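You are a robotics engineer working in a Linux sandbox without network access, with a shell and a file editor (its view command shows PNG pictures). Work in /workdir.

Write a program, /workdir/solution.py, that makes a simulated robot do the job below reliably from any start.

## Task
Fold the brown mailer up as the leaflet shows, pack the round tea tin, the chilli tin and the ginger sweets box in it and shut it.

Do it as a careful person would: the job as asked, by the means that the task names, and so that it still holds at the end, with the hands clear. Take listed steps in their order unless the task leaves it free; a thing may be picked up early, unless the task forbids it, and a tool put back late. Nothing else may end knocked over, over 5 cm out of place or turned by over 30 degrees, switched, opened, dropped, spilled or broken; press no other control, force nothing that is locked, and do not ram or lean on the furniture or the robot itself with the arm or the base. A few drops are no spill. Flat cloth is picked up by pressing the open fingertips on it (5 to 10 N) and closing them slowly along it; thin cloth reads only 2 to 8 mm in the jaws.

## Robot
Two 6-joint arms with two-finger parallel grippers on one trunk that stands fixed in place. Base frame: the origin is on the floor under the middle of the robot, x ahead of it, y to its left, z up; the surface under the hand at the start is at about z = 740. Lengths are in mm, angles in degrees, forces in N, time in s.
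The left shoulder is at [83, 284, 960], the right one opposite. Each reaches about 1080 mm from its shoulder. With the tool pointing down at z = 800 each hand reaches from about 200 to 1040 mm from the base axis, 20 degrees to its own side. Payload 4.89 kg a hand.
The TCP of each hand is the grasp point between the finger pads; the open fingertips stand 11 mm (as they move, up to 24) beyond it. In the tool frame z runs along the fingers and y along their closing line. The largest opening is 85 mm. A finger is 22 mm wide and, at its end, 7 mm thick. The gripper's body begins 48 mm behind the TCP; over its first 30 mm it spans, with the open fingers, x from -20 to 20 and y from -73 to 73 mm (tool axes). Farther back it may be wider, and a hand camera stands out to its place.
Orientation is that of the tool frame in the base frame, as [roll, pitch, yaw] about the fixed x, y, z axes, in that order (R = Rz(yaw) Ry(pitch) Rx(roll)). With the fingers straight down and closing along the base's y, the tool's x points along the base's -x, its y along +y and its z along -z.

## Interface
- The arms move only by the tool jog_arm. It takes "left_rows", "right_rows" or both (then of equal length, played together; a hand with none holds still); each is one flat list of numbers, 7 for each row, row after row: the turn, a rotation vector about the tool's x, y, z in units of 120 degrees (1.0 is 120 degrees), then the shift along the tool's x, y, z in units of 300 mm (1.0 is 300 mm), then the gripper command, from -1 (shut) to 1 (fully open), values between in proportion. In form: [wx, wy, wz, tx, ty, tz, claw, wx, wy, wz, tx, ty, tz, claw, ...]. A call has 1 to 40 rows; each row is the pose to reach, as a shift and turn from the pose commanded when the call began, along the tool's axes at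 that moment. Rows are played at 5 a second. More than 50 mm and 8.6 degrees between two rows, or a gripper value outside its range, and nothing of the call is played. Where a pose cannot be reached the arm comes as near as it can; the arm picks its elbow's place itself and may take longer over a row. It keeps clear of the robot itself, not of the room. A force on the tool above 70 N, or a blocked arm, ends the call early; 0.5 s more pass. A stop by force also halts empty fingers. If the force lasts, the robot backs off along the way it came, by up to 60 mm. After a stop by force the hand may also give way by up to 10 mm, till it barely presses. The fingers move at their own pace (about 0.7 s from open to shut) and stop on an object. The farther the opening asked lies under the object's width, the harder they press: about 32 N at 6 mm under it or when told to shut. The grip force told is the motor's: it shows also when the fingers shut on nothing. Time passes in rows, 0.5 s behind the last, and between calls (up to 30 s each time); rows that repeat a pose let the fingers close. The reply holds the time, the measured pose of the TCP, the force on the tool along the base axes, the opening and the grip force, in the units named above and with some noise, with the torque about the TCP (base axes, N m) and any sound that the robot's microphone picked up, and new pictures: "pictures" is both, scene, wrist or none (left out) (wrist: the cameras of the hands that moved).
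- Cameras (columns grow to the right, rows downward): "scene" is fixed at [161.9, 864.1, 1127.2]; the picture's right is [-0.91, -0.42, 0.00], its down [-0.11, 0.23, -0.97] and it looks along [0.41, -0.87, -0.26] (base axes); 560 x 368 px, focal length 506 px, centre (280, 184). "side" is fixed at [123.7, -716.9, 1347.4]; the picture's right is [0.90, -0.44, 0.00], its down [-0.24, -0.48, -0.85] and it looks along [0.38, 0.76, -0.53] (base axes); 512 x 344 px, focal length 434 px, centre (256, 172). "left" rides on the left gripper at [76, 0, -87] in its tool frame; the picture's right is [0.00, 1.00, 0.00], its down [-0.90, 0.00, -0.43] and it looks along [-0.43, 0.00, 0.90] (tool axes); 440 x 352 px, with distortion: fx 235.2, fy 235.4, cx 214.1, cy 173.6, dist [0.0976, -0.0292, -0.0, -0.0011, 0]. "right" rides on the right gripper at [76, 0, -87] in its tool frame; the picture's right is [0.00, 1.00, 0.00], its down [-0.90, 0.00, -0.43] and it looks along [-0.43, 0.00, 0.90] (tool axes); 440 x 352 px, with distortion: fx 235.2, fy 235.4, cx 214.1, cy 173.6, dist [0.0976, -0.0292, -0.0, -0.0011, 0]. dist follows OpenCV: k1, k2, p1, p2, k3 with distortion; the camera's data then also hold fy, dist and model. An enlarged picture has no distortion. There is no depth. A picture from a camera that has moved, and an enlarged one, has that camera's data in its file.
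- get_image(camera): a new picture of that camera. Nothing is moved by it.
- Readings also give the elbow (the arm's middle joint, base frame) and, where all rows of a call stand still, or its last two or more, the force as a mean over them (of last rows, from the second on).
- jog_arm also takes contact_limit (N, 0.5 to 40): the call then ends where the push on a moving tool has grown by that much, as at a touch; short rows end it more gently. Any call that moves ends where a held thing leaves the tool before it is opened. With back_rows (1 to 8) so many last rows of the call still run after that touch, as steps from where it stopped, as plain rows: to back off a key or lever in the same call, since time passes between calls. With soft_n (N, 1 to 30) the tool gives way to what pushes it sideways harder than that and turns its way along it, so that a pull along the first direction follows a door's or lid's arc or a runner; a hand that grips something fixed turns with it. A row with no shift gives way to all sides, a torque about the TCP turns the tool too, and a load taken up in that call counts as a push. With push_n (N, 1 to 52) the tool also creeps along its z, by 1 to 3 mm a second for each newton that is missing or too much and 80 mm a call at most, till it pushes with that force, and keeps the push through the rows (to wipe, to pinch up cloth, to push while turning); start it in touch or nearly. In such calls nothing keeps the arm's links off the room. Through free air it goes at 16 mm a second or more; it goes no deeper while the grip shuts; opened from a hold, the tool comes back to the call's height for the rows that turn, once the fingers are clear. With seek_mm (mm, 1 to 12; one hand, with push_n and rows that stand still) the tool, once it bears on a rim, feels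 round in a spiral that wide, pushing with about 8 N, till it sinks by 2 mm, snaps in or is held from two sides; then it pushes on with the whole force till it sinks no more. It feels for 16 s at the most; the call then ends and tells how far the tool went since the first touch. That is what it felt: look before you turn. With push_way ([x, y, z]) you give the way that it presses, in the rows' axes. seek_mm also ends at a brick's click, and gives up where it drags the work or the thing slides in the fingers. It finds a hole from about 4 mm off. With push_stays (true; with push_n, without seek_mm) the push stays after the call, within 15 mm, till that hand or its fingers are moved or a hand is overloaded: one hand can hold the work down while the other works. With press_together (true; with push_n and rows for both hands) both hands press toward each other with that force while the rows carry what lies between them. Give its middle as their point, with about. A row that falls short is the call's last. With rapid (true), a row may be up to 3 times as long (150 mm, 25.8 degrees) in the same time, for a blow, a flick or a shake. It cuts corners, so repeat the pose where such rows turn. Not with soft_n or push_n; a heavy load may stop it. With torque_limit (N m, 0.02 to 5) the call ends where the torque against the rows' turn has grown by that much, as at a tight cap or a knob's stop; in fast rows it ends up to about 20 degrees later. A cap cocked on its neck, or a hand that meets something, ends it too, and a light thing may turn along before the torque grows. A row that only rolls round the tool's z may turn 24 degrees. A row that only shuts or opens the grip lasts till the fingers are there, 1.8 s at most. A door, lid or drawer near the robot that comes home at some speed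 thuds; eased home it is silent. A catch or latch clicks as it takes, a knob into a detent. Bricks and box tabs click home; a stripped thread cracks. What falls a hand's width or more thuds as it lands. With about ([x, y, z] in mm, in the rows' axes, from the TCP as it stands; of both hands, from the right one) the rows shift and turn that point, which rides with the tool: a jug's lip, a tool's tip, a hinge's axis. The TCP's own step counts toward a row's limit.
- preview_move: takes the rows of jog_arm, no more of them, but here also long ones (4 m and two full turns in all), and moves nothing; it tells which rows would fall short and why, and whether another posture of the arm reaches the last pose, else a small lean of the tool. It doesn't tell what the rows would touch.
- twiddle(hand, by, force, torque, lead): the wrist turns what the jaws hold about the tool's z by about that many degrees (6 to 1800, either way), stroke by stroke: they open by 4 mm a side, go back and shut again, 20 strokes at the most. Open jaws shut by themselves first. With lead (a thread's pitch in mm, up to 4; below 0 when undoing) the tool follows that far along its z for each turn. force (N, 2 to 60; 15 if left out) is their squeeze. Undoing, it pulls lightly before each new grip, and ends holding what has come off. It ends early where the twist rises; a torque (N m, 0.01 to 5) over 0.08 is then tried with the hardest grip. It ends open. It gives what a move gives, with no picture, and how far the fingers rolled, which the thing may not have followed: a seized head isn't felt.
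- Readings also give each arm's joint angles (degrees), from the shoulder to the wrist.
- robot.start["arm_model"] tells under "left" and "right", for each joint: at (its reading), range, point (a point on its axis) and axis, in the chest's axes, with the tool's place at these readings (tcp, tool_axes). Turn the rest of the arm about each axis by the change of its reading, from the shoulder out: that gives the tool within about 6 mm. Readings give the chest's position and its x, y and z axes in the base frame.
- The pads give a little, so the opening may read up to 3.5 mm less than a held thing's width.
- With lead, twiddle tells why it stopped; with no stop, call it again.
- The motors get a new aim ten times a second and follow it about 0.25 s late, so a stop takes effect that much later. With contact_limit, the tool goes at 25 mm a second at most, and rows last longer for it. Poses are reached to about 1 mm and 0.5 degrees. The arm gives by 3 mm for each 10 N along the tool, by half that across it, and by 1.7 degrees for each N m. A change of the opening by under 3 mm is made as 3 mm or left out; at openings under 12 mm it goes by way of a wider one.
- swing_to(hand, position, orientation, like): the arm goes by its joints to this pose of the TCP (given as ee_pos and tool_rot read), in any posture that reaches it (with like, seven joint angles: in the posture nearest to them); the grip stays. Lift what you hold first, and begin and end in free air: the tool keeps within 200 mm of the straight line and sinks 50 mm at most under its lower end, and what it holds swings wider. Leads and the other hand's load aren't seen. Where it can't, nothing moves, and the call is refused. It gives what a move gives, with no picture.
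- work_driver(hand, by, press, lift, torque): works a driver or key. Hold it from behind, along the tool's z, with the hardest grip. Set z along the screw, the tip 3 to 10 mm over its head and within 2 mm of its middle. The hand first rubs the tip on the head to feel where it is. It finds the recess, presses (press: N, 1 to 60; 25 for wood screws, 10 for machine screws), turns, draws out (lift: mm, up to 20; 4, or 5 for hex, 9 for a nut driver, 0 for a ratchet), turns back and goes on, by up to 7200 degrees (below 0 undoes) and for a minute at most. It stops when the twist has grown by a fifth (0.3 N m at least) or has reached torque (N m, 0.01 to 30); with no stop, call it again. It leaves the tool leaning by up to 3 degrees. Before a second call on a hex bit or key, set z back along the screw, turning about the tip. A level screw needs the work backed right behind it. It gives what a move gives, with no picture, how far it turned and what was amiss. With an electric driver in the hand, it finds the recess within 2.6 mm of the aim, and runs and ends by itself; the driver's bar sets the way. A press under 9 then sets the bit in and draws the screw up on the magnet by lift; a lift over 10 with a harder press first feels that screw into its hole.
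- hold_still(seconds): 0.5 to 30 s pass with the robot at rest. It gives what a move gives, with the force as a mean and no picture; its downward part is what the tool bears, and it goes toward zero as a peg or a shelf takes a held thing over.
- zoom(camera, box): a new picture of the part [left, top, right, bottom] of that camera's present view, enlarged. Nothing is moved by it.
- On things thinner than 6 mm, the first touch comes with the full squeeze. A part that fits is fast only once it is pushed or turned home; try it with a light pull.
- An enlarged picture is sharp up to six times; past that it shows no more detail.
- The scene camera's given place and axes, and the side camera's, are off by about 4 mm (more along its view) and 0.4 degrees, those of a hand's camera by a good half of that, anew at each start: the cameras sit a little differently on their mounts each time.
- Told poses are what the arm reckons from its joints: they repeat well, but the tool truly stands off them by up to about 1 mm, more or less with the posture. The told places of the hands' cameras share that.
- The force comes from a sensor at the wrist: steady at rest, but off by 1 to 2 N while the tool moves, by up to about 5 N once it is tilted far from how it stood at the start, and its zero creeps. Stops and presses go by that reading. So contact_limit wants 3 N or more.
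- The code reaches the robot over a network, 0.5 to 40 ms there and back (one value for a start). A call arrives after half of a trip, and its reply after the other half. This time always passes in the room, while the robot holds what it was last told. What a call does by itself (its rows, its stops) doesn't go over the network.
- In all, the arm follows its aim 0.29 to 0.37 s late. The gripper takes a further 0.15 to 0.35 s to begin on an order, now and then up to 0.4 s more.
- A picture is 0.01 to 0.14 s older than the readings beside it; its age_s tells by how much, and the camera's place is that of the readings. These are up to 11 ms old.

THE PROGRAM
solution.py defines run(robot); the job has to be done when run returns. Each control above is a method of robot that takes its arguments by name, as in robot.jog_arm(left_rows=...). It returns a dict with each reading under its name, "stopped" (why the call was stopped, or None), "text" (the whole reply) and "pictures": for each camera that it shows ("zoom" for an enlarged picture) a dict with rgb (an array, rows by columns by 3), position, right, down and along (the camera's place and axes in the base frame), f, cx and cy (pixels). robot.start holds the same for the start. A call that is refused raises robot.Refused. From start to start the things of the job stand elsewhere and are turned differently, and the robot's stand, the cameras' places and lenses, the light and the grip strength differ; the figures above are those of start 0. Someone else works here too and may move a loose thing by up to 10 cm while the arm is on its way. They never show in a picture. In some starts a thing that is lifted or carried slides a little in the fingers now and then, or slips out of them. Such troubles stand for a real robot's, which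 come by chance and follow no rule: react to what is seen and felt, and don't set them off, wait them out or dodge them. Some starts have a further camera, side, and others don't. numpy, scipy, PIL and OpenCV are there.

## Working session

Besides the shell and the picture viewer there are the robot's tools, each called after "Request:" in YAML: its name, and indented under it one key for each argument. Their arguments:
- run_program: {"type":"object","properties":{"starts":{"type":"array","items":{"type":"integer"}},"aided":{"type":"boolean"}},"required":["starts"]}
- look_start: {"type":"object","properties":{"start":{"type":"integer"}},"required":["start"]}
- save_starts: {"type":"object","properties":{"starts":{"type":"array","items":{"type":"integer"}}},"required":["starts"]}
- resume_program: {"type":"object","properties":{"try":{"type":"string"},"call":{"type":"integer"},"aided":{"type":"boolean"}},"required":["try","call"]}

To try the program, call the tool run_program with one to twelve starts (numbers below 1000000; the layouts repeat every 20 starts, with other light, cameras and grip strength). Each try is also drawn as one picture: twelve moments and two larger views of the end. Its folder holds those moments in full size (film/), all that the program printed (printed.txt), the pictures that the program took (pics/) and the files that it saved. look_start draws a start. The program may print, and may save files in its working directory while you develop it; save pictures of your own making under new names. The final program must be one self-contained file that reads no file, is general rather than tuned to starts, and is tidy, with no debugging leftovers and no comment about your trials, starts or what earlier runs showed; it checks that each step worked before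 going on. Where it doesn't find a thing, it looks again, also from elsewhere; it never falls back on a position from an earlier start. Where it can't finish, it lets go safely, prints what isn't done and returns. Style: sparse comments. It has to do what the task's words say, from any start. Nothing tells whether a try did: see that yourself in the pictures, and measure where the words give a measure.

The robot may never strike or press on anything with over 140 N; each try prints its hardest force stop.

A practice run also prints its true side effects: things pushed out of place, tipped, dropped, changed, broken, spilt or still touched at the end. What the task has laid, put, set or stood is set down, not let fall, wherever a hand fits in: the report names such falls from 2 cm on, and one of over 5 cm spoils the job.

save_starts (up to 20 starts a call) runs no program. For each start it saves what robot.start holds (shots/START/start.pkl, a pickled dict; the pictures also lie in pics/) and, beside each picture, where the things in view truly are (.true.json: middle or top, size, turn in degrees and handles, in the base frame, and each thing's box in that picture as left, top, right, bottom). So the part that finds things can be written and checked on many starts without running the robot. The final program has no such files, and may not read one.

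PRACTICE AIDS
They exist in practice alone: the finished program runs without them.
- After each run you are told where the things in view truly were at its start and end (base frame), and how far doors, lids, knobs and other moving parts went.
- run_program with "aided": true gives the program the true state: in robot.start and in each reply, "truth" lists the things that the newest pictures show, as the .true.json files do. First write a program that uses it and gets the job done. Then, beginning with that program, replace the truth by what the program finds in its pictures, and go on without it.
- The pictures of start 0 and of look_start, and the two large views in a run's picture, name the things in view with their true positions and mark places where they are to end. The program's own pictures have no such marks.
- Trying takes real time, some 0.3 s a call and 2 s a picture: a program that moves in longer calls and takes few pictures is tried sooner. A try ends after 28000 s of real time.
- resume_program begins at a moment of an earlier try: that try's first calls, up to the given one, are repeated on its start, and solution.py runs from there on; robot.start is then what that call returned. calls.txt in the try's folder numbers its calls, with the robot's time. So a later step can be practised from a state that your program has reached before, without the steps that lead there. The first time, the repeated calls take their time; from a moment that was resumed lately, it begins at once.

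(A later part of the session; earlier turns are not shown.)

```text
truly, at the start (base frame, mm): brown mailer middle [456.0, -196.0, 741.0], turned -85.0 degrees; round tea tin middle [409.0, 78.0, 751.0], turned 160.0 degrees; brown mailer inside top [460.0, -195.0, 743.0], turned -85.0 degrees; chilli tin middle [546.0, 160.0, 752.0], turned -80.0 degrees; ginger sweets box middle [585.0, 35.0, 750.0], turned -95.0 degrees; brown mailer right back ear middle [546.0, -297.0, 741.0], turned to 0.0 degrees (shut 90.0, open 0.0); brown mailer right lid wing middle [629.0, -280.0, 741.0], turned to 0.0 degrees (shut 90.0, open 0.0); brown mailer right inner wall middle [471.0, -378.0, 741.0], turned to 0.0 degrees (shut 90.0, open 0.0); brown mailer right wall top middle [468.0, -346.0, 741.0], turned to 0.0 degrees (shut 90.0, open 0.0); brown mailer right outer wall middle [465.0, -313.0, 741.0], turned to -0.0 degrees (shut 90.0, open 0.0); brown mailer lid middle [620.0, -182.0, 741.0], turned to -0.0 degrees (shut 90.0, open 0.0); brown mailer back wall middle [539.0, -189.0, 741.0], turned to -0.0 degrees (shut 90.0, open 0.0); mailer leaflet middle [878.0, -271.0, 873.0], turned -88.0 degrees; feed hopper middle [610.0, 530.0, 762.0], turned 90.0 degrees; brown mailer tuck flap middle [698.0, -176.0, 741.0], turned to -0.0 degrees (shut 90.0, open 0.0); brown mailer right front ear middle [383.0, -311.0, 741.0], turned to -0.0 degrees (shut 90.0, open 0.0)
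truly, at the end (base frame, mm): brown mailer middle [482.0, -140.0, 741.0], turned -90.0 degrees; round tea tin middle [503.0, -179.0, 754.0], turned 160.0 degrees; brown mailer inside top [486.0, -140.0, 743.0], turned -90.0 degrees; chilli tin middle [457.0, -181.0, 755.0], turned -81.0 degrees; ginger sweets box middle [481.0, -116.0, 753.0], turned -180.0 degrees; brown mailer left wall top middle [482.0, -55.0, 801.0], turned to 86.0 degrees (shut 90.0, open 0.0); brown mailer right wall top middle [482.0, -225.0, 801.0], turned to 88.8 degrees (shut 90.0, open 0.0); brown mailer right outer wall middle [482.0, -228.0, 771.0], turned to 89.5 degrees (shut 90.0, open 0.0); brown mailer left outer wall middle [482.0, -51.0, 771.0], turned to 89.5 degrees (shut 90.0, open 0.0); brown mailer right lid wing middle [482.0, -216.0, 778.0], turned to 92.6 degrees (shut 90.0, open 0.0); brown mailer left lid wing middle [483.0, -64.0, 778.0], turned to 93.6 degrees (shut 90.0, open 0.0); brown mailer left front ear middle [452.0, -55.0, 770.0], turned to 89.5 degrees (shut 90.0, open 0.0); brown mailer right front ear middle [451.0, -225.0, 770.0], turned to 89.5 degrees (shut 90.0, open 0.0); brown mailer left inner wall middle [482.0, -59.0, 772.0], turned to 93.3 degrees (shut 90.0, open 0.0); brown mailer right inner wall middle [482.0, -221.0, 772.0], turned to 90.5 degrees (shut 90.0, open 0.0); brown mailer right back ear middle [512.0, -225.0, 769.0], turned to 89.5 degrees (shut 90.0, open 0.0)
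truly, parts that move: brown mailer right back ear turns from 90 (shut) to 0 (open) degrees: 0 at the start, -7.8 to 150.1 on the way, 89.5 at the end; brown mailer right lid wing turns from 90 (shut) to 0 (open) degrees: 0 at the start, 0 to 156.6 on the way, 92.6 at the end; brown mailer right inner wall turns from 90 (shut) to 0 (open) degrees: 0 at the start, 0 to 108.7 on the way, 90.5 at the end; brown mailer right wall top turns from 90 (shut) to 0 (open) degrees: 0 at the start, 0 to 98.4 on the way, 88.8 at the end; brown mailer right outer wall turns from 90 (shut) to 0 (open) degrees: -0 at the start, -0.1 to 90.4 on the way, 89.5 at the end; brown mailer lid turns from 90 (shut) to 0 (open) degrees: -0 at the start, -1.8 to 90.1 on the way, 90.1 at the end; brown mailer back wall turns from 90 (shut) to 0 (open) degrees: -0 at the start, -0.1 to 144.5 on the way, 91.1 at the end; brown mailer tuck flap turns from 90 (shut) to 0 (open) degrees: -0 at the start, -0.4 to 113.8 on the way, 89.5 at the end
The mailer is folded, packed and shut.

start 218: the program ran to its end; ended at 782 s after 271 calls; force stops 0; side effects: none; picture: runs/091_start218/film.png
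truly, at the start (base frame, mm): brown mailer middle [460.0, -147.0, 741.0], turned -88.0 degrees; round tea tin middle [468.0, 153.0, 751.0], turned 128.0 degrees; brown mailer inside top [464.0, -147.0, 743.0], turned -88.0 degrees; chilli tin middle [572.0, 208.0, 752.0], turned 128.0 degrees; ginger sweets box middle [619.0, 106.0, 750.0], turned -68.0 degrees; brown mailer right back ear middle [546.0, -253.0, 741.0], turned to 0.0 degrees (shut 90.0, open 0.0); brown mailer right outer wall middle [464.0, -265.0, 741.0], turned to -0.0 degrees (shut 90.0, open 0.0); brown mailer right wall top middle [465.0, -298.0, 741.0], turned to 0.0 degrees (shut 90.0, open 0.0); brown mailer right inner wall middle [467.0, -330.0, 741.0], turned to 0.0 degrees (shut 90.0, open 0.0); brown mailer right lid wing middle [629.0, -240.0, 741.0], turned to 0.0 degrees (shut 90.0, open 0.0); brown mailer back wall middle [543.0, -144.0, 741.0], turned to -0.0 degrees (shut 90.0, open 0.0); brown mailer right front ear middle [382.0, -259.0, 741.0], turned to -0.0 degrees (shut 90.0, open 0.0); brown mailer lid middle [625.0, -141.0, 741.0], turned to -0.0 degrees (shut 90.0, open 0.0); brown mailer front wall middle [377.0, -150.0, 741.0], turned to 0.0 degrees (shut 90.0, open 0.0); brown mailer left inner wall middle [453.0, 36.0, 741.0], turned to 0.0 degrees (shut 90.0, open 0.0); brown mailer tuck flap middle [703.0, -138.0, 741.0], turned to -0.0 degrees (shut 90.0, open 0.0)
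truly, at the end (base frame, mm): brown mailer middle [482.0, -139.0, 741.0], turned -90.0 degrees; round tea tin middle [506.0, -179.0, 754.0], turned 131.0 degrees; brown mailer inside top [486.0, -139.0, 743.0], turned -90.0 degrees; chilli tin middle [458.0, -179.0, 755.0], turned 129.0 degrees; ginger sweets box middle [481.0, -115.0, 753.0], turned 0.0 degrees; brown mailer left wall top middle [482.0, -53.0, 801.0], turned to 87.6 degrees (shut 90.0, open 0.0); brown mailer right wall top middle [481.0, -224.0, 801.0], turned to 87.9 degrees (shut 90.0, open 0.0); brown mailer left outer wall middle [482.0, -50.0, 771.0], turned to 89.5 degrees (shut 90.0, open 0.0); brown mailer right outer wall middle [481.0, -227.0, 771.0], turned to 89.5 degrees (shut 90.0, open 0.0); brown mailer left lid wing middle [483.0, -63.0, 778.0], turned to 93.7 degrees (shut 90.0, open 0.0); brown mailer left front ear middle [452.0, -53.0, 770.0], turned to 89.5 degrees (shut 90.0, open 0.0); brown mailer left inner wall middle [482.0, -57.0, 772.0], turned to 91.7 degrees (shut 90.0, open 0.0); brown mailer right lid wing middle [482.0, -215.0, 778.0], turned to 92.8 degrees (shut 90.0, open 0.0); brown mailer right front ear middle [451.0, -224.0, 770.0], turned to 89.5 degrees (shut 90.0, open 0.0); brown mailer right inner wall middle [481.0, -220.0, 772.0], turned to 91.4 degrees (shut 90.0, open 0.0); brown mailer left back ear middle [512.0, -54.0, 769.0], turned to 89.5 degrees (shut 90.0, open 0.0)
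truly, parts that move: brown mailer right back ear turns from 90 (shut) to 0 (open) degrees: 0 at the start, -7.5 to 150.1 on the way, 90 at the end; brown mailer right outer wall turns from 90 (shut) to 0 (open) degrees: -0 at the start, -0.1 to 90.4 on the way, 89.5 at the end; brown mailer right wall top turns from 90 (shut) to 0 (open) degrees: 0 at the start, 0 to 98.4 on the way, 87.9 at the end; brown mailer right inner wall turns from 90 (shut) to 0 (open) degrees: 0 at the start, 0 to 109.2 on the way, 91.4 at the end; brown mailer right lid wing turns from 90 (shut) to 0 (open) degrees: 0 at the start, 0 to 156.4 on the way, 92.8 at the end; brown mailer back wall turns from 90 (shut) to 0 (open) degrees: -0 at the start, -0.1 to 144.3 on the way, 91.1 at the end; brown mailer right front ear turns from 90 (shut) to 0 (open) degrees: -0 at the start, -22.5 to 155.1 on the way, 89.5 at the end; brown mailer lid turns from 90 (shut) to 0 (open) degrees: -0 at the start, -2.2 to 89.9 on the way, 89.9 at the end
The mailer is folded, packed and shut.

start 219: the program ran to its end; ended at 848 s after 309 calls; force stops 0; side effects: none; picture: runs/091_start219/film.png
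truly, at the start (base frame, mm): brown mailer middle [339.0, -267.0, 741.0], turned -75.0 degrees; round tea tin middle [296.0, 37.0, 751.0], turned 139.0 degrees; brown mailer inside top [343.0, -266.0, 743.0], turned -75.0 degrees; chilli tin middle [455.0, 96.0, 752.0], turned 44.0 degrees; ginger sweets box middle [542.0, 67.0, 750.0], turned -52.0 degrees; brown mailer right wall top middle [379.0, -412.0, 741.0], turned to 0.0 degrees (shut 90.0, open 0.0); brown mailer right back ear middle [447.0, -349.0, 741.0], turned to 0.0 degrees (shut 90.0, open 0.0); brown mailer right inner wall middle [388.0, -443.0, 741.0], turned to 0.0 degrees (shut 90.0, open 0.0); brown mailer right outer wall middle [371.0, -380.0, 741.0], turned to -0.0 degrees (shut 90.0, open 0.0); brown mailer right lid wing middle [525.0, -317.0, 741.0], turned to 0.0 degrees (shut 90.0, open 0.0); brown mailer right front ear middle [289.0, -393.0, 741.0], turned to -0.0 degrees (shut 90.0, open 0.0); brown mailer back wall middle [420.0, -244.0, 741.0], turned to -0.0 degrees (shut 90.0, open 0.0); brown mailer lid middle [499.0, -223.0, 741.0], turned to -0.0 degrees (shut 90.0, open 0.0); brown mailer left lid wing middle [473.0, -127.0, 741.0], turned to 0.0 degrees (shut 90.0, open 0.0); brown mailer tuck flap middle [574.0, -202.0, 741.0], turned to -0.0 degrees (shut 90.0, open 0.0); brown mailer front wall middle [259.0, -289.0, 741.0], turned to 0.0 degrees (shut 90.0, open 0.0)
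truly, at the end (base frame, mm): brown mailer middle [473.0, -139.0, 741.0], turned -90.0 degrees; brown mailer inside top [477.0, -139.0, 743.0], turned -90.0 degrees; chilli tin middle [448.0, -180.0, 755.0], turned 44.0 degrees; ginger sweets box middle [472.0, -116.0, 753.0], turned 0.0 degrees; brown mailer left wall top middle [473.0, -54.0, 801.0], turned to 88.5 degrees (shut 90.0, open 0.0); brown mailer right wall top middle [472.0, -224.0, 801.0], turned to 88.1 degrees (shut 90.0, open 0.0); brown mailer left outer wall middle [473.0, -50.0, 771.0], turned to 89.5 degrees (shut 90.0, open 0.0); brown mailer right outer wall middle [472.0, -228.0, 771.0], turned to 89.5 degrees (shut 90.0, open 0.0); brown mailer left lid wing middle [474.0, -63.0, 778.0], turned to 92.6 degrees (shut 90.0, open 0.0); brown mailer left front ear middle [443.0, -54.0, 770.0], turned to 89.5 degrees (shut 90.0, open 0.0); brown mailer right lid wing middle [473.0, -215.0, 778.0], turned to 91.7 degrees (shut 90.0, open 0.0); brown mailer left inner wall middle [473.0, -58.0, 772.0], turned to 90.8 degrees (shut 90.0, open 0.0); brown mailer right front ear middle [442.0, -224.0, 770.0], turned to 89.5 degrees (shut 90.0, open 0.0); brown mailer right inner wall middle [472.0, -220.0, 772.0], turned to 91.2 degrees (shut 90.0, open 0.0); brown mailer left back ear middle [503.0, -54.0, 769.0], turned to 89.5 degrees (shut 90.0, open 0.0); brown mailer right back ear middle [502.0, -224.0, 769.0], turned to 89.5 degrees (shut 90.0, open 0.0)
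truly, parts that move: brown mailer right wall top turns from 90 (shut) to 0 (open) degrees: 0 at the start, 0 to 98.9 on the way, 88.1 at the end; brown mailer right back ear turns from 90 (shut) to 0 (open) degrees: 0 at the start, -8.7 to 148.8 on the way, 89.5 at the end; brown mailer right inner wall turns from 90 (shut) to 0 (open) degrees: 0 at the start, 0 to 109.2 on the way, 91.2 at the end; brown mailer right outer wall turns from 90 (shut) to 0 (open) degrees: -0 at the start, -0.1 to 90.4 on the way, 89.5 at the end; brown mailer right lid wing turns from 90 (shut) to 0 (open) degrees: 0 at the start, 0 to 154.2 on the way, 91.7 at the end; brown mailer right front ear turns from 90 (shut) to 0 (open) degrees: -0 at the start, -22.3 to 154 on the way, 89.5 at the end; brown mailer back wall turns from 90 (shut) to 0 (open) degrees: -0 at the start, -0.1 to 145.1 on the way, 90.8 at the end; brown mailer lid turns from 90 (shut) to 0 (open) degrees: -0 at the start, -2 to 90.1 on the way, 90 at the end
The mailer is folded, packed and shut.
```

```bash
cd /workdir && ls && wc -l src/*.py solution.py && cat src/c_fold.py
```

```text
B
L
M
S
dbg2.py
dbg3.py
dbg4.py
dbgfit.py
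dev.py
exp.py
exp_main.py
geo.py
h.py
kin.py
lay.py
lib.py
mock.py
mock2.py
model.py
mont.py
old_exp.py
old_stub.py
pics
rect.py
res.pkl
runs
shots
solution.py
src
start0
steps.py
stub.py
t1.py
t10.py
t2.py
t3.py
t4.py
t5.py
t6.py
t7.py
t8.py
t9.py
tab.py
v
vt.py
   237 src/a_core.py
   229 src/b_see.py
   310 src/c_fold.py
    87 src/d_goods.py
    88 src/e_shut.py
   308 src/f_job.py
  1259 solution.py
  2518 total


DOWN = vec(0, 0, -1)
GRIP_X = -28
REST = at((230, -10, 190), tool(OWN, OWN, 15))


def press(hand, x, y, lean, opening=0, depth=8):
    def spot(z):
        return at((x, y, z), tool(OWN, OWN, lean), opening, x=11)

    hand.go([spot(110), spot(14)])
    hand.go(spot(-depth), step=5)


def leave(hand):
    pose = hand.now()
    pose = pose.open(pose.w + 8 if pose.w else 0)
    hand.go([pose.moved(z=20), pose.moved(z=115), REST])


def feel_floor(hand, finger, place):
    """The height at which the finger just bears on the table, as felt on the card. finger(place, z) is its pose."""
    hand.go([finger(place, 100), finger(place, 12)], step=45)
    depth = hand.feel(finger(place, 7), DOWN)
    if depth is None:
        raise Trouble('the blank was not felt')
    return 3.8 - depth


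def feel_edge(hand, finger, edge):
    """Feels for the edge that should lie at that place. Returns the floor's height and the edge's place, or None."""
    floor, inward = feel_floor(hand, finger, edge - 17), finger(0, 0).p - finger(1, 0).p
    for start in (edge + 7, edge + 11):
        hand.go([hand.now().moved(z=4)] + [finger(start + 1, 8)] * 3)
        free = hand.force()
        hand.go([finger(start, floor)] * 3, step=8)
        # Bearing harder on the table, the finger's drag would pass for the edge.
        floor += 0.3 * max(0, (hand.force() - free)[2] - 2)
        gap = hand.feel(finger(start, floor), inward, least=3.5)
        if gap is not None:
            return floor, start - gap
        floor -= 0.6
    hand.go(hand.now().moved(z=8))
    return floor + 1.2, None


def cramped(rig, frame, margin=0):
    """Whether the blank's front edge is too near the right shoulder for that hand to lift it."""
    return rig.right.reach(frame.world((GRIP_X, -120, 0))) < 332 + margin


def near_trunk(frame, margin=0):
    return np.linalg.norm(frame.world((GRIP_X, -160, 0))[:2]) < 194 + margin


def push_edge(hand, course, edge, y, opening):
    """Pushes the flat blank through these frames by an edge that faces their +X. Tells whether that was in reach."""
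    def fingers(x, z):
        return at((hand.side * x, y, z), tool(OWN, 90 + 90 * hand.side, 12), opening, x=-11 * hand.side)

    def way(z):
        return [hand.local(hand.world(fingers(edge, z), frame), course[0]) for frame in course]

    if not hand.reaches([pose.moved(y=-5) for pose in [fingers(edge - 25, 100)] + way(0)], course[0]):
        return False
    hand.rig.box = course[0]
    z = feel_floor(hand, fingers, edge - 25) + 0.7
    hand.go([fingers(edge - 25, 10), fingers(edge + 6, 10), fingers(edge + 6, z), fingers(edge + 6, z)], step=15)
    hand.go(way(z), step=12)
    hand.rig.box = course[-1]
    hand.go([fingers(edge + 5, z + 1), fingers(edge + 5, 60)])
    return True


def push_left(hand):
    """By the blank's end or by its back ear. The course is bent so that it stays against both fingers."""
    course = [hand.rig.box]
    by_end = course[0].yaw > -92
    while cramped(hand.rig, course[-1], 14):
        skew = course[-1].yaw + 90
        turn = -np.clip(skew, 0, 1.1) if by_end else np.clip(-skew, 0, 0.8)
        drift = 1.5 if by_end else 2 * turn - 1.7
        course.append(course[-1].moved(y=53, yaw=turn).moved(-10, drift - 53))
    return push_edge(hand, course, *((213.7, 0, 58) if by_end else (134.7, 78, 16)))


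def push_back(hand):
    course = [hand.rig.box]
    while near_trunk(course[-1], 10):
        course.append(course[-1].moved(y=5))
    pushed = push_edge(hand, [frame.moved(yaw=-90) for frame in course], 112.7, 0, 58)
    hand.rig.box = course[-1 if pushed else 0]
    return pushed


def front_grip(base, wall, opening=0, load=0, hinge=55):
    """Fingers on the front wall, with the base swung up about the back crease and the wall about its own."""
    y, z = (108 - load) * unit(base) + 34 * unit(base + wall)
    return at((GRIP_X, hinge - y, 1.5 + z), tool(OWN, BACK, base + wall - 90), opening)


def lift_front(hand):
    """Pries the blank up by its front edge till the crease sets, then again from under that edge, and grips it."""
    def finger(y, z, opening=50):
        return at((GRIP_X, 54 - y, z), tool(OWN, FRONT, 6), opening, y=opening / 2)

    def prying(angle, slack=0):
        y, z = (166.7 - np.interp(angle, [0, 8, 25, 60], [2, 3, 4, 8]) + slack) * unit(angle)
        return finger(y, floor + z)

    def lifting(angle):
        y, z = (166.7 - np.interp(angle, [30, 50], [3, 0])) * unit(angle)
        return finger(y, floor + z - np.interp(angle, [3, 14, 30], [7, 16, 24]), np.interp(angle, [15, 45, 70], [70, 50, 25]))

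    floor, edge = feel_edge(hand, finger, 166.7)
    if edge is not None:
        hand.rig.box = hand.rig.box.moved(y=166.7 - edge)
        hand.go([prying(a) for a in range(0, 58, 3)], step=15)
        hand.go([prying(a, np.interp(a, [10, 35, 57], [12, 12, 2])) for a in range(51, 8, -6)])
    hand.go([lifting(3).moved(y=-13)] * 2 + [lifting(a) for a in range(3, 73, 3)] + [front_grip(70, 20, 20)] + [front_grip(70, 20)] * 4)
    return hand.read('opening') > 1.5


def pinning(z):
    return at((20 - GRIP_X, 95, z), tool(315, 45, 44), y=-6.5)


def pin_back(hand):
    hand.go([pinning(120), pinning(14)])
    hand.go(pinning(-8), step=5)


def unpin(hand):
    hand.go([pinning(20), pinning(40).moved(40, 30), pinning(150).moved(160, 30), REST.moved(z=30)])


def raise_base(hand):
    hand.go([front_grip(a, f, load=load) for a, f, load in ((76, 16, 1.5), (82, 12, 3), (88, 9, 4.5), (92, 8, 4.5))])


def lay_base(hand):
    """Creases the back wall well past square, then lays the base down, which stands up the front wall."""
    hand.go([front_grip(a, np.interp(a, [92, 130], [8, -8]), load=np.interp(a, [92, 140], [4.5, 3]))
             for a in [*range(96, 136, 5), 136, 136, 136]])
    hand.go([front_grip(a, np.interp(a, [110, 130], [3, -8]), load=np.interp(a, [90, 110, 140], [-4, 0, 3]))
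             for a in range(130, 74, -6)])
    hand.go([front_grip(a, np.interp(a, [0, 70], [90, 5]), load=np.interp(a, [0, 20, 55, 70], [0, 1, 1, -2]))
             for a in range(70, -1, -5)] + [front_grip(0, 90, hinge=54)] * 2)


def slide_to(hand, frame):
    """Slides the mailer by the wall that the hand holds."""
    grip = hand.now()
    hand.rig.box = frame
    hand.go([grip.moved(z=1), grip, grip], step=15, turn=4)
    if hand.read('opening') < 1.5:
        raise Trouble('the mailer has slipped out of the fingers')


def wall_poke(end, angle, radius=50, tilt=5):
    """Shut fingers against the outside of the back (end = 1) or front (end = -1) wall."""
    R, normal = tool(OWN, 90 * end, tilt), vec(0, -end * sind(angle), cosd(angle))
    point = vec(-30, end * (54 + radius * cosd(angle)), 1.5 + radius * sind(angle))
    return at(point - normal * (1.5 + (SHUT_TIP @ R.T @ normal).max()), R)


def set_walls(hand, holder):
    """Overbends the back and front walls so that they stay upright."""
    def back(angle, radius=50):
        return wall_poke(1, angle, radius, np.interp(angle, [95, 140], [38, 8]))

    def above(y, z=260):
        return at((-30, y, z), tool(OWN))

    press(holder, 172, 0, 25, opening=72, depth=10)
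    grip = hand.now().open(30)
    hand.go([grip] * 3 + [grip.moved(0, -15, 70)])
    hand.go([above(-20), above(200, 250), wall_poke(1, 48, 205, 10), wall_poke(1, 62, 200, 20), wall_poke(1, 76, 200, 30),
             back(90, 200), back(92, 125), back(95)] + [back(a) for a in [*range(100, 150, 8), 150, 150]])
    hand.rig.wait(30)
    hand.go([back(a) for a in range(142, 90, -8)] + [back(85).moved(y=15), back(85, 150).moved(y=25), above(120)])
    hand.go([above(-40), above(-125, 100), above(-125, 18)] + [wall_poke(-1, a).moved(0, -6, -10) for a in (45, 55)]
            + [wall_poke(-1, a) for a in [*range(70, 151, 8), 152, 152]])
    hand.rig.wait(30)
    hand.go([wall_poke(-1, a, r) for a, r in ((142, 50), (132, 51), (120, 54), (108, 58), (96, 64))] + [above(-65, 110)])
    leave(holder)


def overbend(hand, poking, top, seconds):
    """Holds a panel far past square, so that it springs back to about square."""
    hand.go([poking(a) for a in [*range(-15, top, 10), top, top]])
    hand.rig.wait(seconds)
    hand.go([poking(a) for a in [*range(top - 12, 80, -12), 70]])


def ear_poke(end, angle):
    out, normal = vec(cosd(angle), -end * sind(angle), 0), vec(-sind(angle), -end * cosd(angle), 0)
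    if end > 0:
        forward, outward = np.interp(angle, [10, 100], [0, 19]), np.interp(angle, [50, 150], [45, 14])
    else:
        forward, outward = np.interp(angle, [0, 40, 90, 140], [4, 2, -3, -5]), np.interp(angle, [30, 80], [32, 22])
    point = vec(85, end * 55, 7 + 4 * max(0, sind(angle))) + np.interp(angle, [30, 60], [38, 33]) * out - 1.5 * normal
    return poke(point, normal, spin('x', forward) @ spin('y', outward) @ tool(FRONT))


def fold_ear(hand, end):
    start = ear_poke(end, -15).moved(y=24 * end)
    hand.go(([start.moved(50, -70, 100), start.moved(60, 0, 60)] if end > 0 else [start.moved(z=75)]) + [start])
    overbend(hand, lambda angle: ear_poke(end, angle), 155, 15)
    hand.go([hand.now().moved(50, 0, 75), REST])


def square_walls(hand):
    def back(y):
        return poke((70, y, 30), vec(0, -1, 0), spin('x', -22) @ spin('y', 45) @ tool(FRONT))

    def front(y):
        return poke((65, -y, 40), vec(0, 1, 0), spin('y', 8) @ tool(FRONT))

    behind, before = back(82), front(105)
    way = [behind.moved(110, 0, 50), behind.moved(40, 0, 8), behind]
    hand.go([behind.moved(110, -60, 80)] + way + [back(y) for y in (72, 64, 59, 56, 54.5, 54.5, 54.5, 60, 72)] + way[::-1])
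    hand.go([before.moved(70, 0, 60), before.moved(z=40), before]
            + [front(y) for y in (80, 70, 62, 57, 54.5, 54.5, 54.5, 60, 75)] + [front(80).moved(z=50)])


def pry_side(hand):
    """Bends the inner wall up by its edge, so that a finger gets under it afterwards. Tells whether it came along."""
    def finger(x, z):
        return at((x, 0, z), tool(FRONT, OWN, 5), 40, y=-20)

    def arc(angle, load):
        return finger(*(vec(146.4, floor) + 6.7 * unit(max(angle / 2, angle - 16)) + (57 - load) * unit(angle)))

    hand.go([finger(194, 100)] * 2)
    free = hand.force()
    floor, edge = feel_edge(hand, finger, 211)
    if edge is None:
        return False
    before, load, last, pushes = hand.rig.box, 2.0, 0, []
    hand.rig.box = before.moved(hand.side * (edge - 210.1))
    for angle in (8, 22, 40, 58, 78):
        hand.go([arc(a, load) for a in [*np.linspace(last, angle, 5), angle, angle]], step=10)
        pushes.append((hand.force() - free)[::2] @ unit(angle))
        load, last = load + np.clip((4.5 - pushes[-1]) / 3.5, -1, 1), angle
    hand.go([arc(a, np.interp(a, [30, 45, 78], [-20, -6, load])) for a in range(70, 25, -8)])
    if max(pushes[-2:]) < 1.8:
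        hand.rig.box = before
        return False
    return True


def roll_pose(outer, inner, radius, opening=None):
    """One finger on the inner wall; with no opening given, the other leans on the upright outer wall."""
    touch = (vec(88, 1.5) + 59.3 * unit(outer) + 6.7 * unit(outer + np.clip(inner - outer - 20, 20, 88))
             + radius * unit(inner) + 1.5 * unit(inner - 90))
    normal, pad, lean = unit(inner + 90), touch, 42
    for _ in range(4):
        if opening is None:
            span = pad - (89, min(50, pad[1]))
            lean, width = np.degrees(np.arctan2(span[1], -span[0])), np.hypot(*span)
        else:
            width = np.clip((pad[1] - 16) / sind(lean), 0, opening)
        across, up = unit(180 - lean), unit(90 - lean)
        corners = np.array([0 * across, 6.5 * across, 13 * across + 6.5 * up])
        if inner > 180 - lean - 1e-9:
            pad = touch - corners[np.argmax(corners @ normal)]
        else:
            pad = touch - normal * (corners @ normal).max() - 3 * across
    return at((pad[0], -4, pad[1]), tool(FRONT, OWN, lean), width, y=width / 2)


def rolled(inner):
    """The finger starts close to the creases, so that the upper one gives first."""
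    return roll_pose(90, inner, np.interp(inner, [150, 190, 218, 246], [9, 13, 28, 50]))


def roll_side(hand, first):
    """Stands the outer wall up from its first angle against the ears and rolls the inner wall over them."""
    def rising(outer):
        return roll_pose(outer, outer + np.interp(outer, [40, 88], [54, 58]), np.interp(outer, [0, 40, 88], [16, 11, 9]), 36)

    start = rising(first).moved(62)
    hand.go([hand.now().moved(30, 0, 10), start.moved(z=30), start, start.moved(-30), start.moved(-50)]
            + [rising(a) for a in range(first, 89, 4)] + [rolled(150)])
    hand.go([rolled(a) for a in [*range(154, 247, 4), 246, 246]], turn=4)


def astride(opening, z, x=84.6):
    return at((x, -4, z), tool(FRONT), opening)


def click_side(hand):
    """A rising pinch lifts the tabs along the base; eased off, the fingers rub them down into their slots."""
    heard = hand.rig.clicks
    for x in (87, 88, 86):
        hand.go([astride(w, 15 + i, 89.5 - max(w, 9) / 2) for i, w in enumerate((27, 24, 21, 18, 15, 12, 6, 0, 0))] + [astride(0, 21)])
        hand.go([astride(13, 20, x)] * 4)
        hand.go([astride(13, 9, x)] * 2, step=2)
        if hand.rig.clicks > heard:
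            break
        hand.go([astride(27, 12, 77)] * 3)
    hand.go([astride(30, 11)] * 4 + [astride(30, 75)])


def seat_side(hand):
    hand.go([astride(0, 75)] * 4 + [astride(0, 67)])
    hand.go([astride(0, 53)] * 3, step=4)
    hand.go([astride(0, 64), astride(0, 90)])
```

```bash
cd /workdir && cat src/f_job.py && cat src/a_core.py
```

```text
LOOKOUTS = ((330, 60, FRONT), (130, 20, FRONT), (0, 0, OWN), (0, 0, ACROSS), (330, -60, FRONT), (200, 0, OWN), (520, 60, FRONT),
            (330, 200, FRONT))
EAR_SPOTS = np.linspace((110, 61, 45), (128, 60, 36), 7)
WING_SPOTS = np.linspace((118, 58, 105), (118, 59, 135), 7)


class Job(Rig):
    def __init__(self, robot):
        super().__init__(robot)
        self.fixes = {camera: np.zeros(6) for camera in ('left', 'right', 'scene', 'side')}
        self.tea = Good('round tea tin', 'blue', 49, 49, 22, slant=15)
        self.chilli = Good('chilli tin', 'red', 43, 43, 24, slant=4)
        self.ginger = Good('ginger sweets box', 'yellow', 70, 42, 20, slant=10)
        self.goods = [self.tea, self.chilli, self.ginger]
        self.plan = self.station = None
        self.folds = FLAT

    def view(self, hand, pose=None, frame=None):
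        if pose:
            hand.travel(pose, frame)
        return View(hand.name, self.robot.get_image(camera=hand.name)['pictures'][hand.name])

    def aside(self, hand):
        hand.go(at((400, 20, 310), tool(FRONT), 85), step=45, turn=8)

    def survey(self):
        views = [View(camera, picture) for camera, picture in self.reply['pictures'].items()]
        for hand in (self.left, self.right):
            hand.go(hand.now().moved(z=320 - hand.now().tip()[2]))
        blank = Plan(views, self.fixes).find_blank()
        for x, y in ((80, 50), (300, 50), (80, 250)):
            if blank is None:
                views += [self.view(hand, at((x + 80, y, 330), tool(FRONT), 85)) for hand in (self.left, self.right)]
                blank = Plan(views, self.fixes).find_blank()
        if blank is None:
            raise Trouble('the mailer was not found')
        self.box = Frame(*blank.world((0, 75, 0))[:2], -90)
        for hand in (self.right, self.left):
            self.aside(self.other(hand))
            for _ in range(2):
                near = [self.view(hand, at((0, 0, 300), tool(camera), 85)) for camera in (OWN, FRONT, ACROSS)]
                blank = Plan(near, self.fixes).find_blank() or blank
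                place, share = fit_mailer(near, self.fixes, FLAT, blank, calibrate=True)
                if share > 0.6:
                    break
            views += near
        views.append(self.view(self.left, at((330, 10, 300), tool(FRONT), 85)))
        self.box, self.plan = place, Plan(views, self.fixes)
        for good in self.goods:
            if not self.spot(good, views[-4:]):
                self.search(good)
        self.choose_places()

    def choose_places(self):
        """Where both arms have room, given the leaflet at the back."""
        free = np.uint8(self.plan.table + self.plan.card >= 1)
        for good in self.goods:
            cv2.circle(free, self.plan.cell(good.frame.origin)[::-1], int((good.radius + 30) / Plan.CELL), 1, -1)
        free = cv2.morphologyEx(free, cv2.MORPH_CLOSE, np.ones((4, 4), np.uint8))
        x = self.box.origin[0]
        (row, first), (_, last) = self.plan.cell(vec(x + 230, -320)), self.plan.cell(vec(x, 0))
        blocked = np.flatnonzero((free[row:, first:last] == 0).sum(1) >= 4)
        limit = x + 230 + Plan.CELL * (blocked[0] if len(blocked) else 100)
        x = np.clip(limit - 190, 410, 480)
        self.station = Frame(x, np.interp(x, [410, 480], [-125, -145]), np.interp(x, [410, 480], [-82, -88]))

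    def spot(self, good, views):
        found = [item for view in views for item in good.find(view, self.fixes[view.camera], self.by_tray) if item[0] < 1.3]
        if found:
            good.frame = min(found, key=lambda item: item[0])[1]
        return bool(found)

    def search(self, good):
        square = Frame(*self.box.origin[:2], -90)
        for x, y, camera in LOOKOUTS:
            pose = at((x, y, 300), tool(camera), 85)
            if self.left.reaches([pose], square) and self.spot(good, [self.view(self.left, pose, square)]):
                return
        raise Trouble(f'the {good.name} was not found')

    def locate(self, hand, folds):
        """Finds the mailer again, wherever it has got to."""
        views, self.folds = [], folds
        for camera in (FRONT, OWN):
            views.append(self.view(hand, at((0, 40 if folds else 75, 280), tool(camera), 85)))
            place, share = fit_mailer(views, self.fixes, folds, self.box)
            if share < 0.6:
                starts = [self.box.moved(x, y) for x in (-70, 0, 70) for y in (-70, 0, 70)]
                place, share = max((fit_mailer(views, self.fixes, folds, start) for start in starts), key=lambda item: item[1])
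            if share >= 0.6:
                self.box = place
                return views[-1]
        raise Trouble('the mailer does not look as it should')

    def by_tray(self, point, margin=0):
        return self.folds == TRAY and (np.abs(self.box.local(point)[:2]) < vec(88, 54) + margin).all()

    def pick(self, good):
        hand = self.left
        for _ in range(6):
            aim = good.frame
            if self.by_tray(good.frame.origin, 120):
                view = self.locate(hand, TRAY)
            else:
                lean = np.interp(hand.reach(aim.origin), [260, 360], [-12, 15])
                view = self.view(hand, at((0, 0, 110), tool(FRONT, FRONT, lean), 85), Frame(*aim.origin[:2], -90))
            if not self.spot(good, [view]):
                self.search(good)
            if np.linalg.norm(good.frame.origin - aim.origin) < 30:
                obstacles = np.vstack([self.box.world(edge_points(panels(self.folds).values()))]
                                      + [other.outline() for other in self.goods if other is not good])
                ranked = sorted(grips(good, 3 * self.by_tray(good.frame.origin)), key=lambda grip: -min(grip.room(hand, obstacles), 5))
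                grip = next((grip for grip in ranked if hand.reaches([grip.wide.moved(z=100), grip.wide], grip.frame)), None)
                if grip and grasp(hand, grip):
                    return grip
        raise Trouble(f'the {good.name} could not be picked up')

    def in_the_way(self, point, radius):
        x, y, _ = self.station.local(point)
        return x > -(285 if y < 130 + radius else 170) - radius

    def parking_place(self, good):
        room = distance_to(self.plan.table < 1) * Plan.CELL
        places = [vec(x, y, TABLE) for x in range(300, 720, 10) for y in range(60, 420, 10)]
        places = [p for p in places if not self.in_the_way(p, good.radius + 10) and self.left.reach(p) > 375
                  and room[self.plan.cell(p)] > good.radius + 15
                  and all(other.distance(p[None])[0] > good.radius + 30 for other in self.goods if other is not good)]
        if not places:
            raise Trouble(f'no free place for the {good.name}')
        return Frame(*min(places, key=lambda p: np.linalg.norm(p - good.frame.origin))[:2], -90)

    def park(self, grip):
        good, place = grip.good, self.parking_place(grip.good)
        way = [(0, 0, OVER_TABLE)]
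        if self.by_tray(good.frame.origin, 120):
            gate = place.local(self.box.world((-205, 0, 0)))
            way.insert(0, (-gate[0], gate[1], OVER_WALL if grip.floor else OVER_TABLE))
        if carry(self.left, grip, way, place):
            good.frame = place
        else:
            self.search(good)

    def clear_way(self):
        for good in sorted(self.goods, key=lambda good: -good.frame.origin[1]):
            for _ in range(4):
                if self.in_the_way(good.frame.origin, good.radius):
                    self.park(self.pick(good))
            if self.in_the_way(good.frame.origin, good.radius):
                raise Trouble(f'the {good.name} could not be moved aside')

    def place_blank(self):
        for _ in range(5):
            self.left.travel(REST.moved(80, 0, 40), self.station)
            self.locate(self.right, FLAT)
            push = push_left if cramped(self, self.box) else push_back if near_trunk(self.box) else None
            if push is None:
                return
            if not push(self.right):
                self.right.go(at((480, 100, 310), tool(FRONT), 85), step=45)
                push(self.left)
        raise Trouble('the blank could not be brought within reach')

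    def grip_front(self):
        """Pins the back wall and gets the front wall into the right hand, the rest of the blank swung up."""
        for _ in range(3):
            self.place_blank()
            self.right.travel(at((60, -70, 200), tool(OWN), 50))
            pin_back(self.left)
            place, share = fit_mailer([self.view(self.right)], self.fixes, FLAT, self.box)
            unmoved = share > 0.6 and np.linalg.norm(place.origin - self.box.origin) < 6
            if unmoved and any(lift_front(self.right) for _ in range(3)):
                return
            self.right.travel(REST.moved(z=60))
            unpin(self.left)
        raise Trouble('the front wall could not be lifted')

    def stand_walls(self):
        self.grip_front()
        raise_base(self.right)
        unpin(self.left)
        lay_base(self.right)
        slide_to(self.right, self.station)
        set_walls(self.right, self.left)
        self.locate(self.right, WALLS)
        self.right.go(REST)

    def stands_out(self, hand, spots):
        """Whether card shows at these spots of an unfolded panel, seen against the table from the resting hand."""
        view = self.view(hand, REST)
        pixels = view.project(self.box.world(spots @ hand.flip), self.fixes[hand.name])
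        return view.sample(view.card, pixels, 0).mean() > 0.5

    def fold_in(self, hand, name, spots, fold):
        for _ in range(3):
            fold(hand)
            if not self.stands_out(hand, spots):
                return
        raise Trouble(f'the {hand.name} {name} does not stay folded')

    def fold_ears(self):
        for hand in (self.left, self.right):
            press(self.other(hand), 50, -9, 22)
            if hand is self.right:
                leave(hand)
            for end in (1, -1):
                self.fold_in(hand, 'ear', EAR_SPOTS * (1, end, 1), partial(fold_ear, end=end))
        square_walls(self.right)

    def roll_sides(self):
        self.lock_side(self.right)
        clamp(self.right)
        leave(self.left)
        self.lock_side(self.left)
        self.left.go(REST)
        unclamp(self.right)

    def lock_side(self, hand):
        if not any(pry_side(hand) for _ in range(3)):
            raise Trouble(f'the {hand.name} wall could not be lifted')
        heard = self.clicks
        for first in (0, 44):
            roll_side(hand, first)
            click_side(hand)
            seat_side(hand)
            if self.clicks > heard:
                return
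        raise Trouble(f'the {hand.name} wall did not click home')

    def pack(self):
        self.right.go(REST.moved(60, 0, 60))
        self.locate(self.left, TRAY)
        self.put_in(self.tea, -17, 23, -41)
        self.put_in(self.chilli, -17, -23, -42)
        self.put_in(self.ginger, 23, 0)
        self.left.travel(REST.moved(z=60))

    def put_in(self, good, x, y, pushed_to=None):
        hand = self.left
        for _ in range(6):
            grip = self.pick(good)
            if not grip.usual:
                self.park(grip)
                continue
            way = [] if grip.floor else [(190, 0, OVER_TABLE), (140, 0, OVER_WALL)]
            arrived = carry(hand, grip, way + [(x, y, OVER_WALL)], self.box)
            if arrived and pushed_to:
                nudge(hand, good, x, pushed_to, y)
            if not self.spot(good, [self.locate(hand, TRAY)]):
                self.search(good)
            if arrived and (np.abs(self.box.local(good.outline())[:, :2]) < (72, 56)).all():
                return
        raise Trouble(f'the {good.name} could not be put in')

    def fold_lid(self):
        left, right = self.left, self.right
        clamp(left)
        slide_to(left, Frame(max(self.station.origin[0], 470), -140, -90))
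        self.fold_in(right, 'wing', WING_SPOTS, fold_wing)
        clamp(right)
        unclamp(left)
        self.fold_in(left, 'wing', WING_SPOTS, fold_wing)
        fold_flap(left)
        unclamp(right)

    def shut(self):
        for again in (False, True, True):
            bear_on_wall(self.right)
            if again:
                reopen_lid(self.left)
            tuck_lid(self.left)
            self.left.go(REST)
            leave(self.right)
            view = self.view(self.right, at((0, 40, 280), tool(FRONT), 85))
            self.right.go(REST)
            (_, shut), (ajar_at, ajar) = (fit_mailer([view], self.fixes, folds, self.box) for folds in (SHUT, AJAR))
            if shut > max(ajar, 0.75):
                return
            self.box = ajar_at
        raise Trouble('the lid does not stay shut')

    def let_go(self, hand):
        opening = hand.read('opening')
        hand.aim = hand.measured().open(hand.aim.w)
        if opening > max(hand.aim.w + 5, 35):
            hand.go(hand.now().moved(z=-hand.now().tip()[2]), contact_limit=4)
        pose = hand.now().open(min(opening + 8, 85))
        hand.go([pose] * 4 + [pose.drawn(60)])
        hand.travel(REST.moved(z=80))

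    def steps(self):
        return [self.survey, self.clear_way, self.stand_walls, self.fold_ears, self.roll_sides, self.pack, self.fold_lid, self.shut]


def run(robot):
    job = Job(robot)
    steps = job.steps()
    try:
        while steps:
            steps[0]()
            steps.pop(0)
        print('The mailer is folded, packed and shut.')
    except (Trouble, robot.Refused) as trouble:
        print(f'Stopped: {trouble}. Not done:', ', '.join(step.__name__.replace('_', ' ') for step in steps))
        for hand in (job.left, job.right):
            with suppress(Trouble, robot.Refused):
                job.let_go(hand)
"""Folds the brown mailer, packs the two tins and the sweets box and shuts it.

Motions are written for the right hand in a frame on the work (X right, Y back, Z up from the table).
The left hand plays them mirrored, so +X is always the moving hand's own side.
"""
import re
from contextlib import suppress
from functools import partial

import cv2
import numpy as np
from scipy.ndimage import map_coordinates
from scipy.optimize import least_squares
from scipy.spatial.transform import Rotation

TABLE = 740.0
OWN, BACK, ACROSS, FRONT = 0, 90, 180, 270


class Trouble(Exception):
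    """A step did not work."""


def vec(*values):
    return np.array(values, float)


def sind(angle):
    return np.sin(np.radians(angle))


def cosd(angle):
    return np.cos(np.radians(angle))


def unit(angle):
    return vec(cosd(angle), sind(angle))


def spin(axis, angle):
    return Rotation.from_euler(axis, angle, degrees=True).as_matrix()


def wrap(angle, period=360):
    return (angle + period / 2) % period - period / 2


def tool(camera, lean=0, tilt=0):
    """Fingers down with the camera toward one bearing, then the body tilted toward another."""
    return spin('z', lean) @ spin('y', tilt) @ spin('z', camera - lean) @ np.diag([1., -1, -1])


def finger_reach(opening):
    return np.sqrt(57.5 ** 2 - (opening / 2 - 5.5) ** 2) - 33


class Pose:
    def __init__(self, p, R, w):
        self.p, self.R, self.w = np.array(p, float), np.array(R, float), float(w)

    def moved(self, x=0, y=0, z=0):
        return Pose(self.p + (x, y, z), self.R, self.w)

    def drawn(self, distance):
        return Pose(self.p - distance * self.R[:, 2], self.R, self.w)

    def open(self, opening):
        return Pose(self.p, self.R, opening)

    def tip(self):
        return self.p + finger_reach(self.w) * self.R[:, 2]

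    def turn_to(self, other):
        return Rotation.from_matrix(self.R.T @ other.R).as_rotvec(degrees=True)

    def toward(self, other, share):
        turn = Rotation.from_rotvec(self.turn_to(other) * share, degrees=True).as_matrix()
        return Pose(self.p + (other.p - self.p) * share, self.R @ turn, self.w + (other.w - self.w) * share)

    def steps_through(self, poses, step, turn):
        rows = []
        for last, pose in zip([self] + poses, poses):
            span = max(np.linalg.norm(pose.p - last.p) / step, np.linalg.norm(last.turn_to(pose)) / turn)
            count = max(int(np.ceil(span - 1e-6)), 1)
            rows += [last.toward(pose, i / count) for i in range(1, count + 1)]
        return rows


def at(point, R, w=0, x=0, y=0):
    """The pose that puts the spot (x, y) of the fingertips' plane at the point."""
    return Pose(np.array(point, float) - R @ vec(x, y, finger_reach(w)), R, w)


SHUT_TIP = np.array([(i * x, j * y, z) for x, y, z in ((11, 6.5, 0), (7, 13, -6.5)) for i in (1, -1) for j in (1, -1)])


def poke(point, normal, R):
    """Shut fingers that just touch the plane through the point, their lowest corner at its height."""
    corners = SHUT_TIP @ R.T
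    return at(vec(*point) - normal * (corners @ normal).max() - (0, 0, corners[:, 2].min()), R)


class Frame:
    def __init__(self, x, y, yaw, z=TABLE):
        self.origin, self.yaw, self.axes = vec(x, y, z), yaw, spin('z', yaw)

    def world(self, points):
        return np.asarray(points, float) @ self.axes.T + self.origin

    def local(self, points):
        return (np.asarray(points, float) - self.origin) @ self.axes

    def moved(self, x=0, y=0, yaw=0):
        place = self.world((x, y, 0))
        return Frame(place[0], place[1], self.yaw + yaw, place[2])


class Hand:
    def __init__(self, rig, name):
        self.rig, self.name, self.side = rig, name, 1 if name == 'right' else -1
        self.flip, self.swap = np.diag([self.side, 1., 1]), np.diag([1., self.side, 1])
        self.aim = self.measured()

    def read(self, what):
        return self.rig.reply[f'{self.name}_{what}']

    def measured(self):
        R = Rotation.from_euler('xyz', self.read('tool_rot'), degrees=True).as_matrix()
        return Pose(self.read('ee_pos'), R, np.clip(self.read('opening'), 0, 85))

    def world(self, pose, frame=None):
        frame = frame or self.rig.box
        return Pose(frame.world(self.flip @ pose.p), frame.axes @ self.flip @ pose.R @ self.swap, pose.w)

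    def local(self, pose, frame=None):
        frame = frame or self.rig.box
        return Pose(self.flip @ frame.local(pose.p), self.flip @ frame.axes.T @ pose.R @ self.swap, pose.w)

    def now(self, frame=None):
        return self.local(self.aim, frame)

    def real(self, frame=None):
        return self.local(self.measured(), frame)

    def reach(self, point):
        """Level distance from the shoulder's upright axis."""
        return np.linalg.norm(point[:2] - self.rig.shoulders[self.name][:2])

    def force(self):
        return self.flip @ self.rig.box.axes.T @ vec(*self.read('force'))

    def go(self, path, frame=None, step=30, turn=7, **options):
        """Plays the poses in turn; returns the reason of a stop by touch or by a loss, if any."""
        rows, stops = [self.world(pose, frame) for pose in (path if isinstance(path, list) else [path])], []
        while rows:
            rows = self.aim.steps_through(rows, step, turn)
            played, why = self.play(rows[:40], **options)
            stops += [why] if why else []
            if stops.count('force') > 1 or len(stops) > 6:
                raise Trouble(f'the {self.name} hand is blocked')
            rows = [] if why == 'touch' else rows[played:]
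        return next((why for why in ('touch', 'loss') if why in stops), None)

    def travel(self, pose, frame=None):
        """Up, across and down."""
        now = self.now(frame)
        top = max(now.p[2], pose.p[2])
        self.go([now.moved(z=top - now.p[2]), pose.moved(z=top - pose.p[2]), pose, pose], frame, step=45, turn=8)

    def rows(self, poses):
        rows = [np.r_[self.aim.turn_to(q) / 120, self.aim.R.T @ (q.p - self.aim.p) / 300, np.clip(q.w / 42.5 - 1, -1, 1)]
                for q in poses]
        return {self.name + '_rows': np.ravel(rows).tolist()}

    def reaches(self, poses, frame):
        return 'would fall short' not in self.rig.robot.preview_move(**self.rows([self.world(pose, frame) for pose in poses]))['text']

    def play(self, poses, **options):
        """One call. Returns the count of rows done and why it stopped; the other hand gets its hold back."""
        text = self.rig.call('jog_arm', **self.rows(poses), **options)['text']
        self.aim, stopped = poses[-1], self.rig.reply['stopped']
        if not stopped and 'out of reach' not in text:
            if np.linalg.norm(self.read('force')) > 45:
                raise Trouble(f'the {self.name} hand met something hard')
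            return len(poses), None
        other = self.rig.other(self)
        held = other.aim
        for hand in (self, other) if stopped else (self,):
            hand.aim = hand.measured().open(hand.aim.w)
        short = re.search(r'out of reach.*?row (\d+).*?short by ([\d.]+) mm', text)
        if short and not stopped and float(short[2]) < 15 and int(short[1]) < len(poses):
            return int(short[1]), 'short'
        if 'contact_limit' in options and 'as was asked' in text:
            why = 'touch'
        elif 'held thing left' in text:
            why = 'loss'
        elif 'passed its limit' in text:
            why = 'force' if f'({self.name} hand)' in text else 'jolt'
        else:
            raise Trouble(f'the {self.name} arm was stopped: {stopped or "out of reach"}')
        if np.linalg.norm(held.p - other.aim.p) > 2:
            other.go([other.local(held)] * 2, step=8)
        row = re.search(r'in row (\d+)', text)
        done = max(int(row[1]) - 1, 0) if row else 0
        self.aim = self.aim.open(poses[min(done, len(poses) - 1)].w)
        return done, why

    def feel(self, start, way, least=3.0, steps=8):
        """Steps on from the start until something resists; returns how far off it lay, or None."""
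        self.go([start] * 3, step=8)
        free = self.force()
        for i in range(1, steps + 1):
            self.go([start.moved(*(way * 2 * i))] * 3)
            push = (free - self.force()) @ way
            if push > least:
                return (self.real().p - start.p) @ way - push / 25
        return None


class Rig:
    def __init__(self, robot):
        self.robot, self.reply = robot, robot.start
        self.shoulders = {name: vec(*robot.start['arm_model'][name]['point'][0]) for name in ('left', 'right')}
        self.box = Frame(400, -180, -90)
        self.left, self.right = Hand(self, 'left'), Hand(self, 'right')
        self.clicks = 0

    def other(self, hand):
        return self.left if hand is self.right else self.right

    def call(self, control, **arguments):
        self.reply = getattr(self.robot, control)(**arguments)
        self.clicks += sum(line.count('click') for line in self.reply['text'].splitlines() if line.startswith('heard'))
        return self.reply

    def wait(self, seconds):
        self.call('hold_still', seconds=seconds)
```

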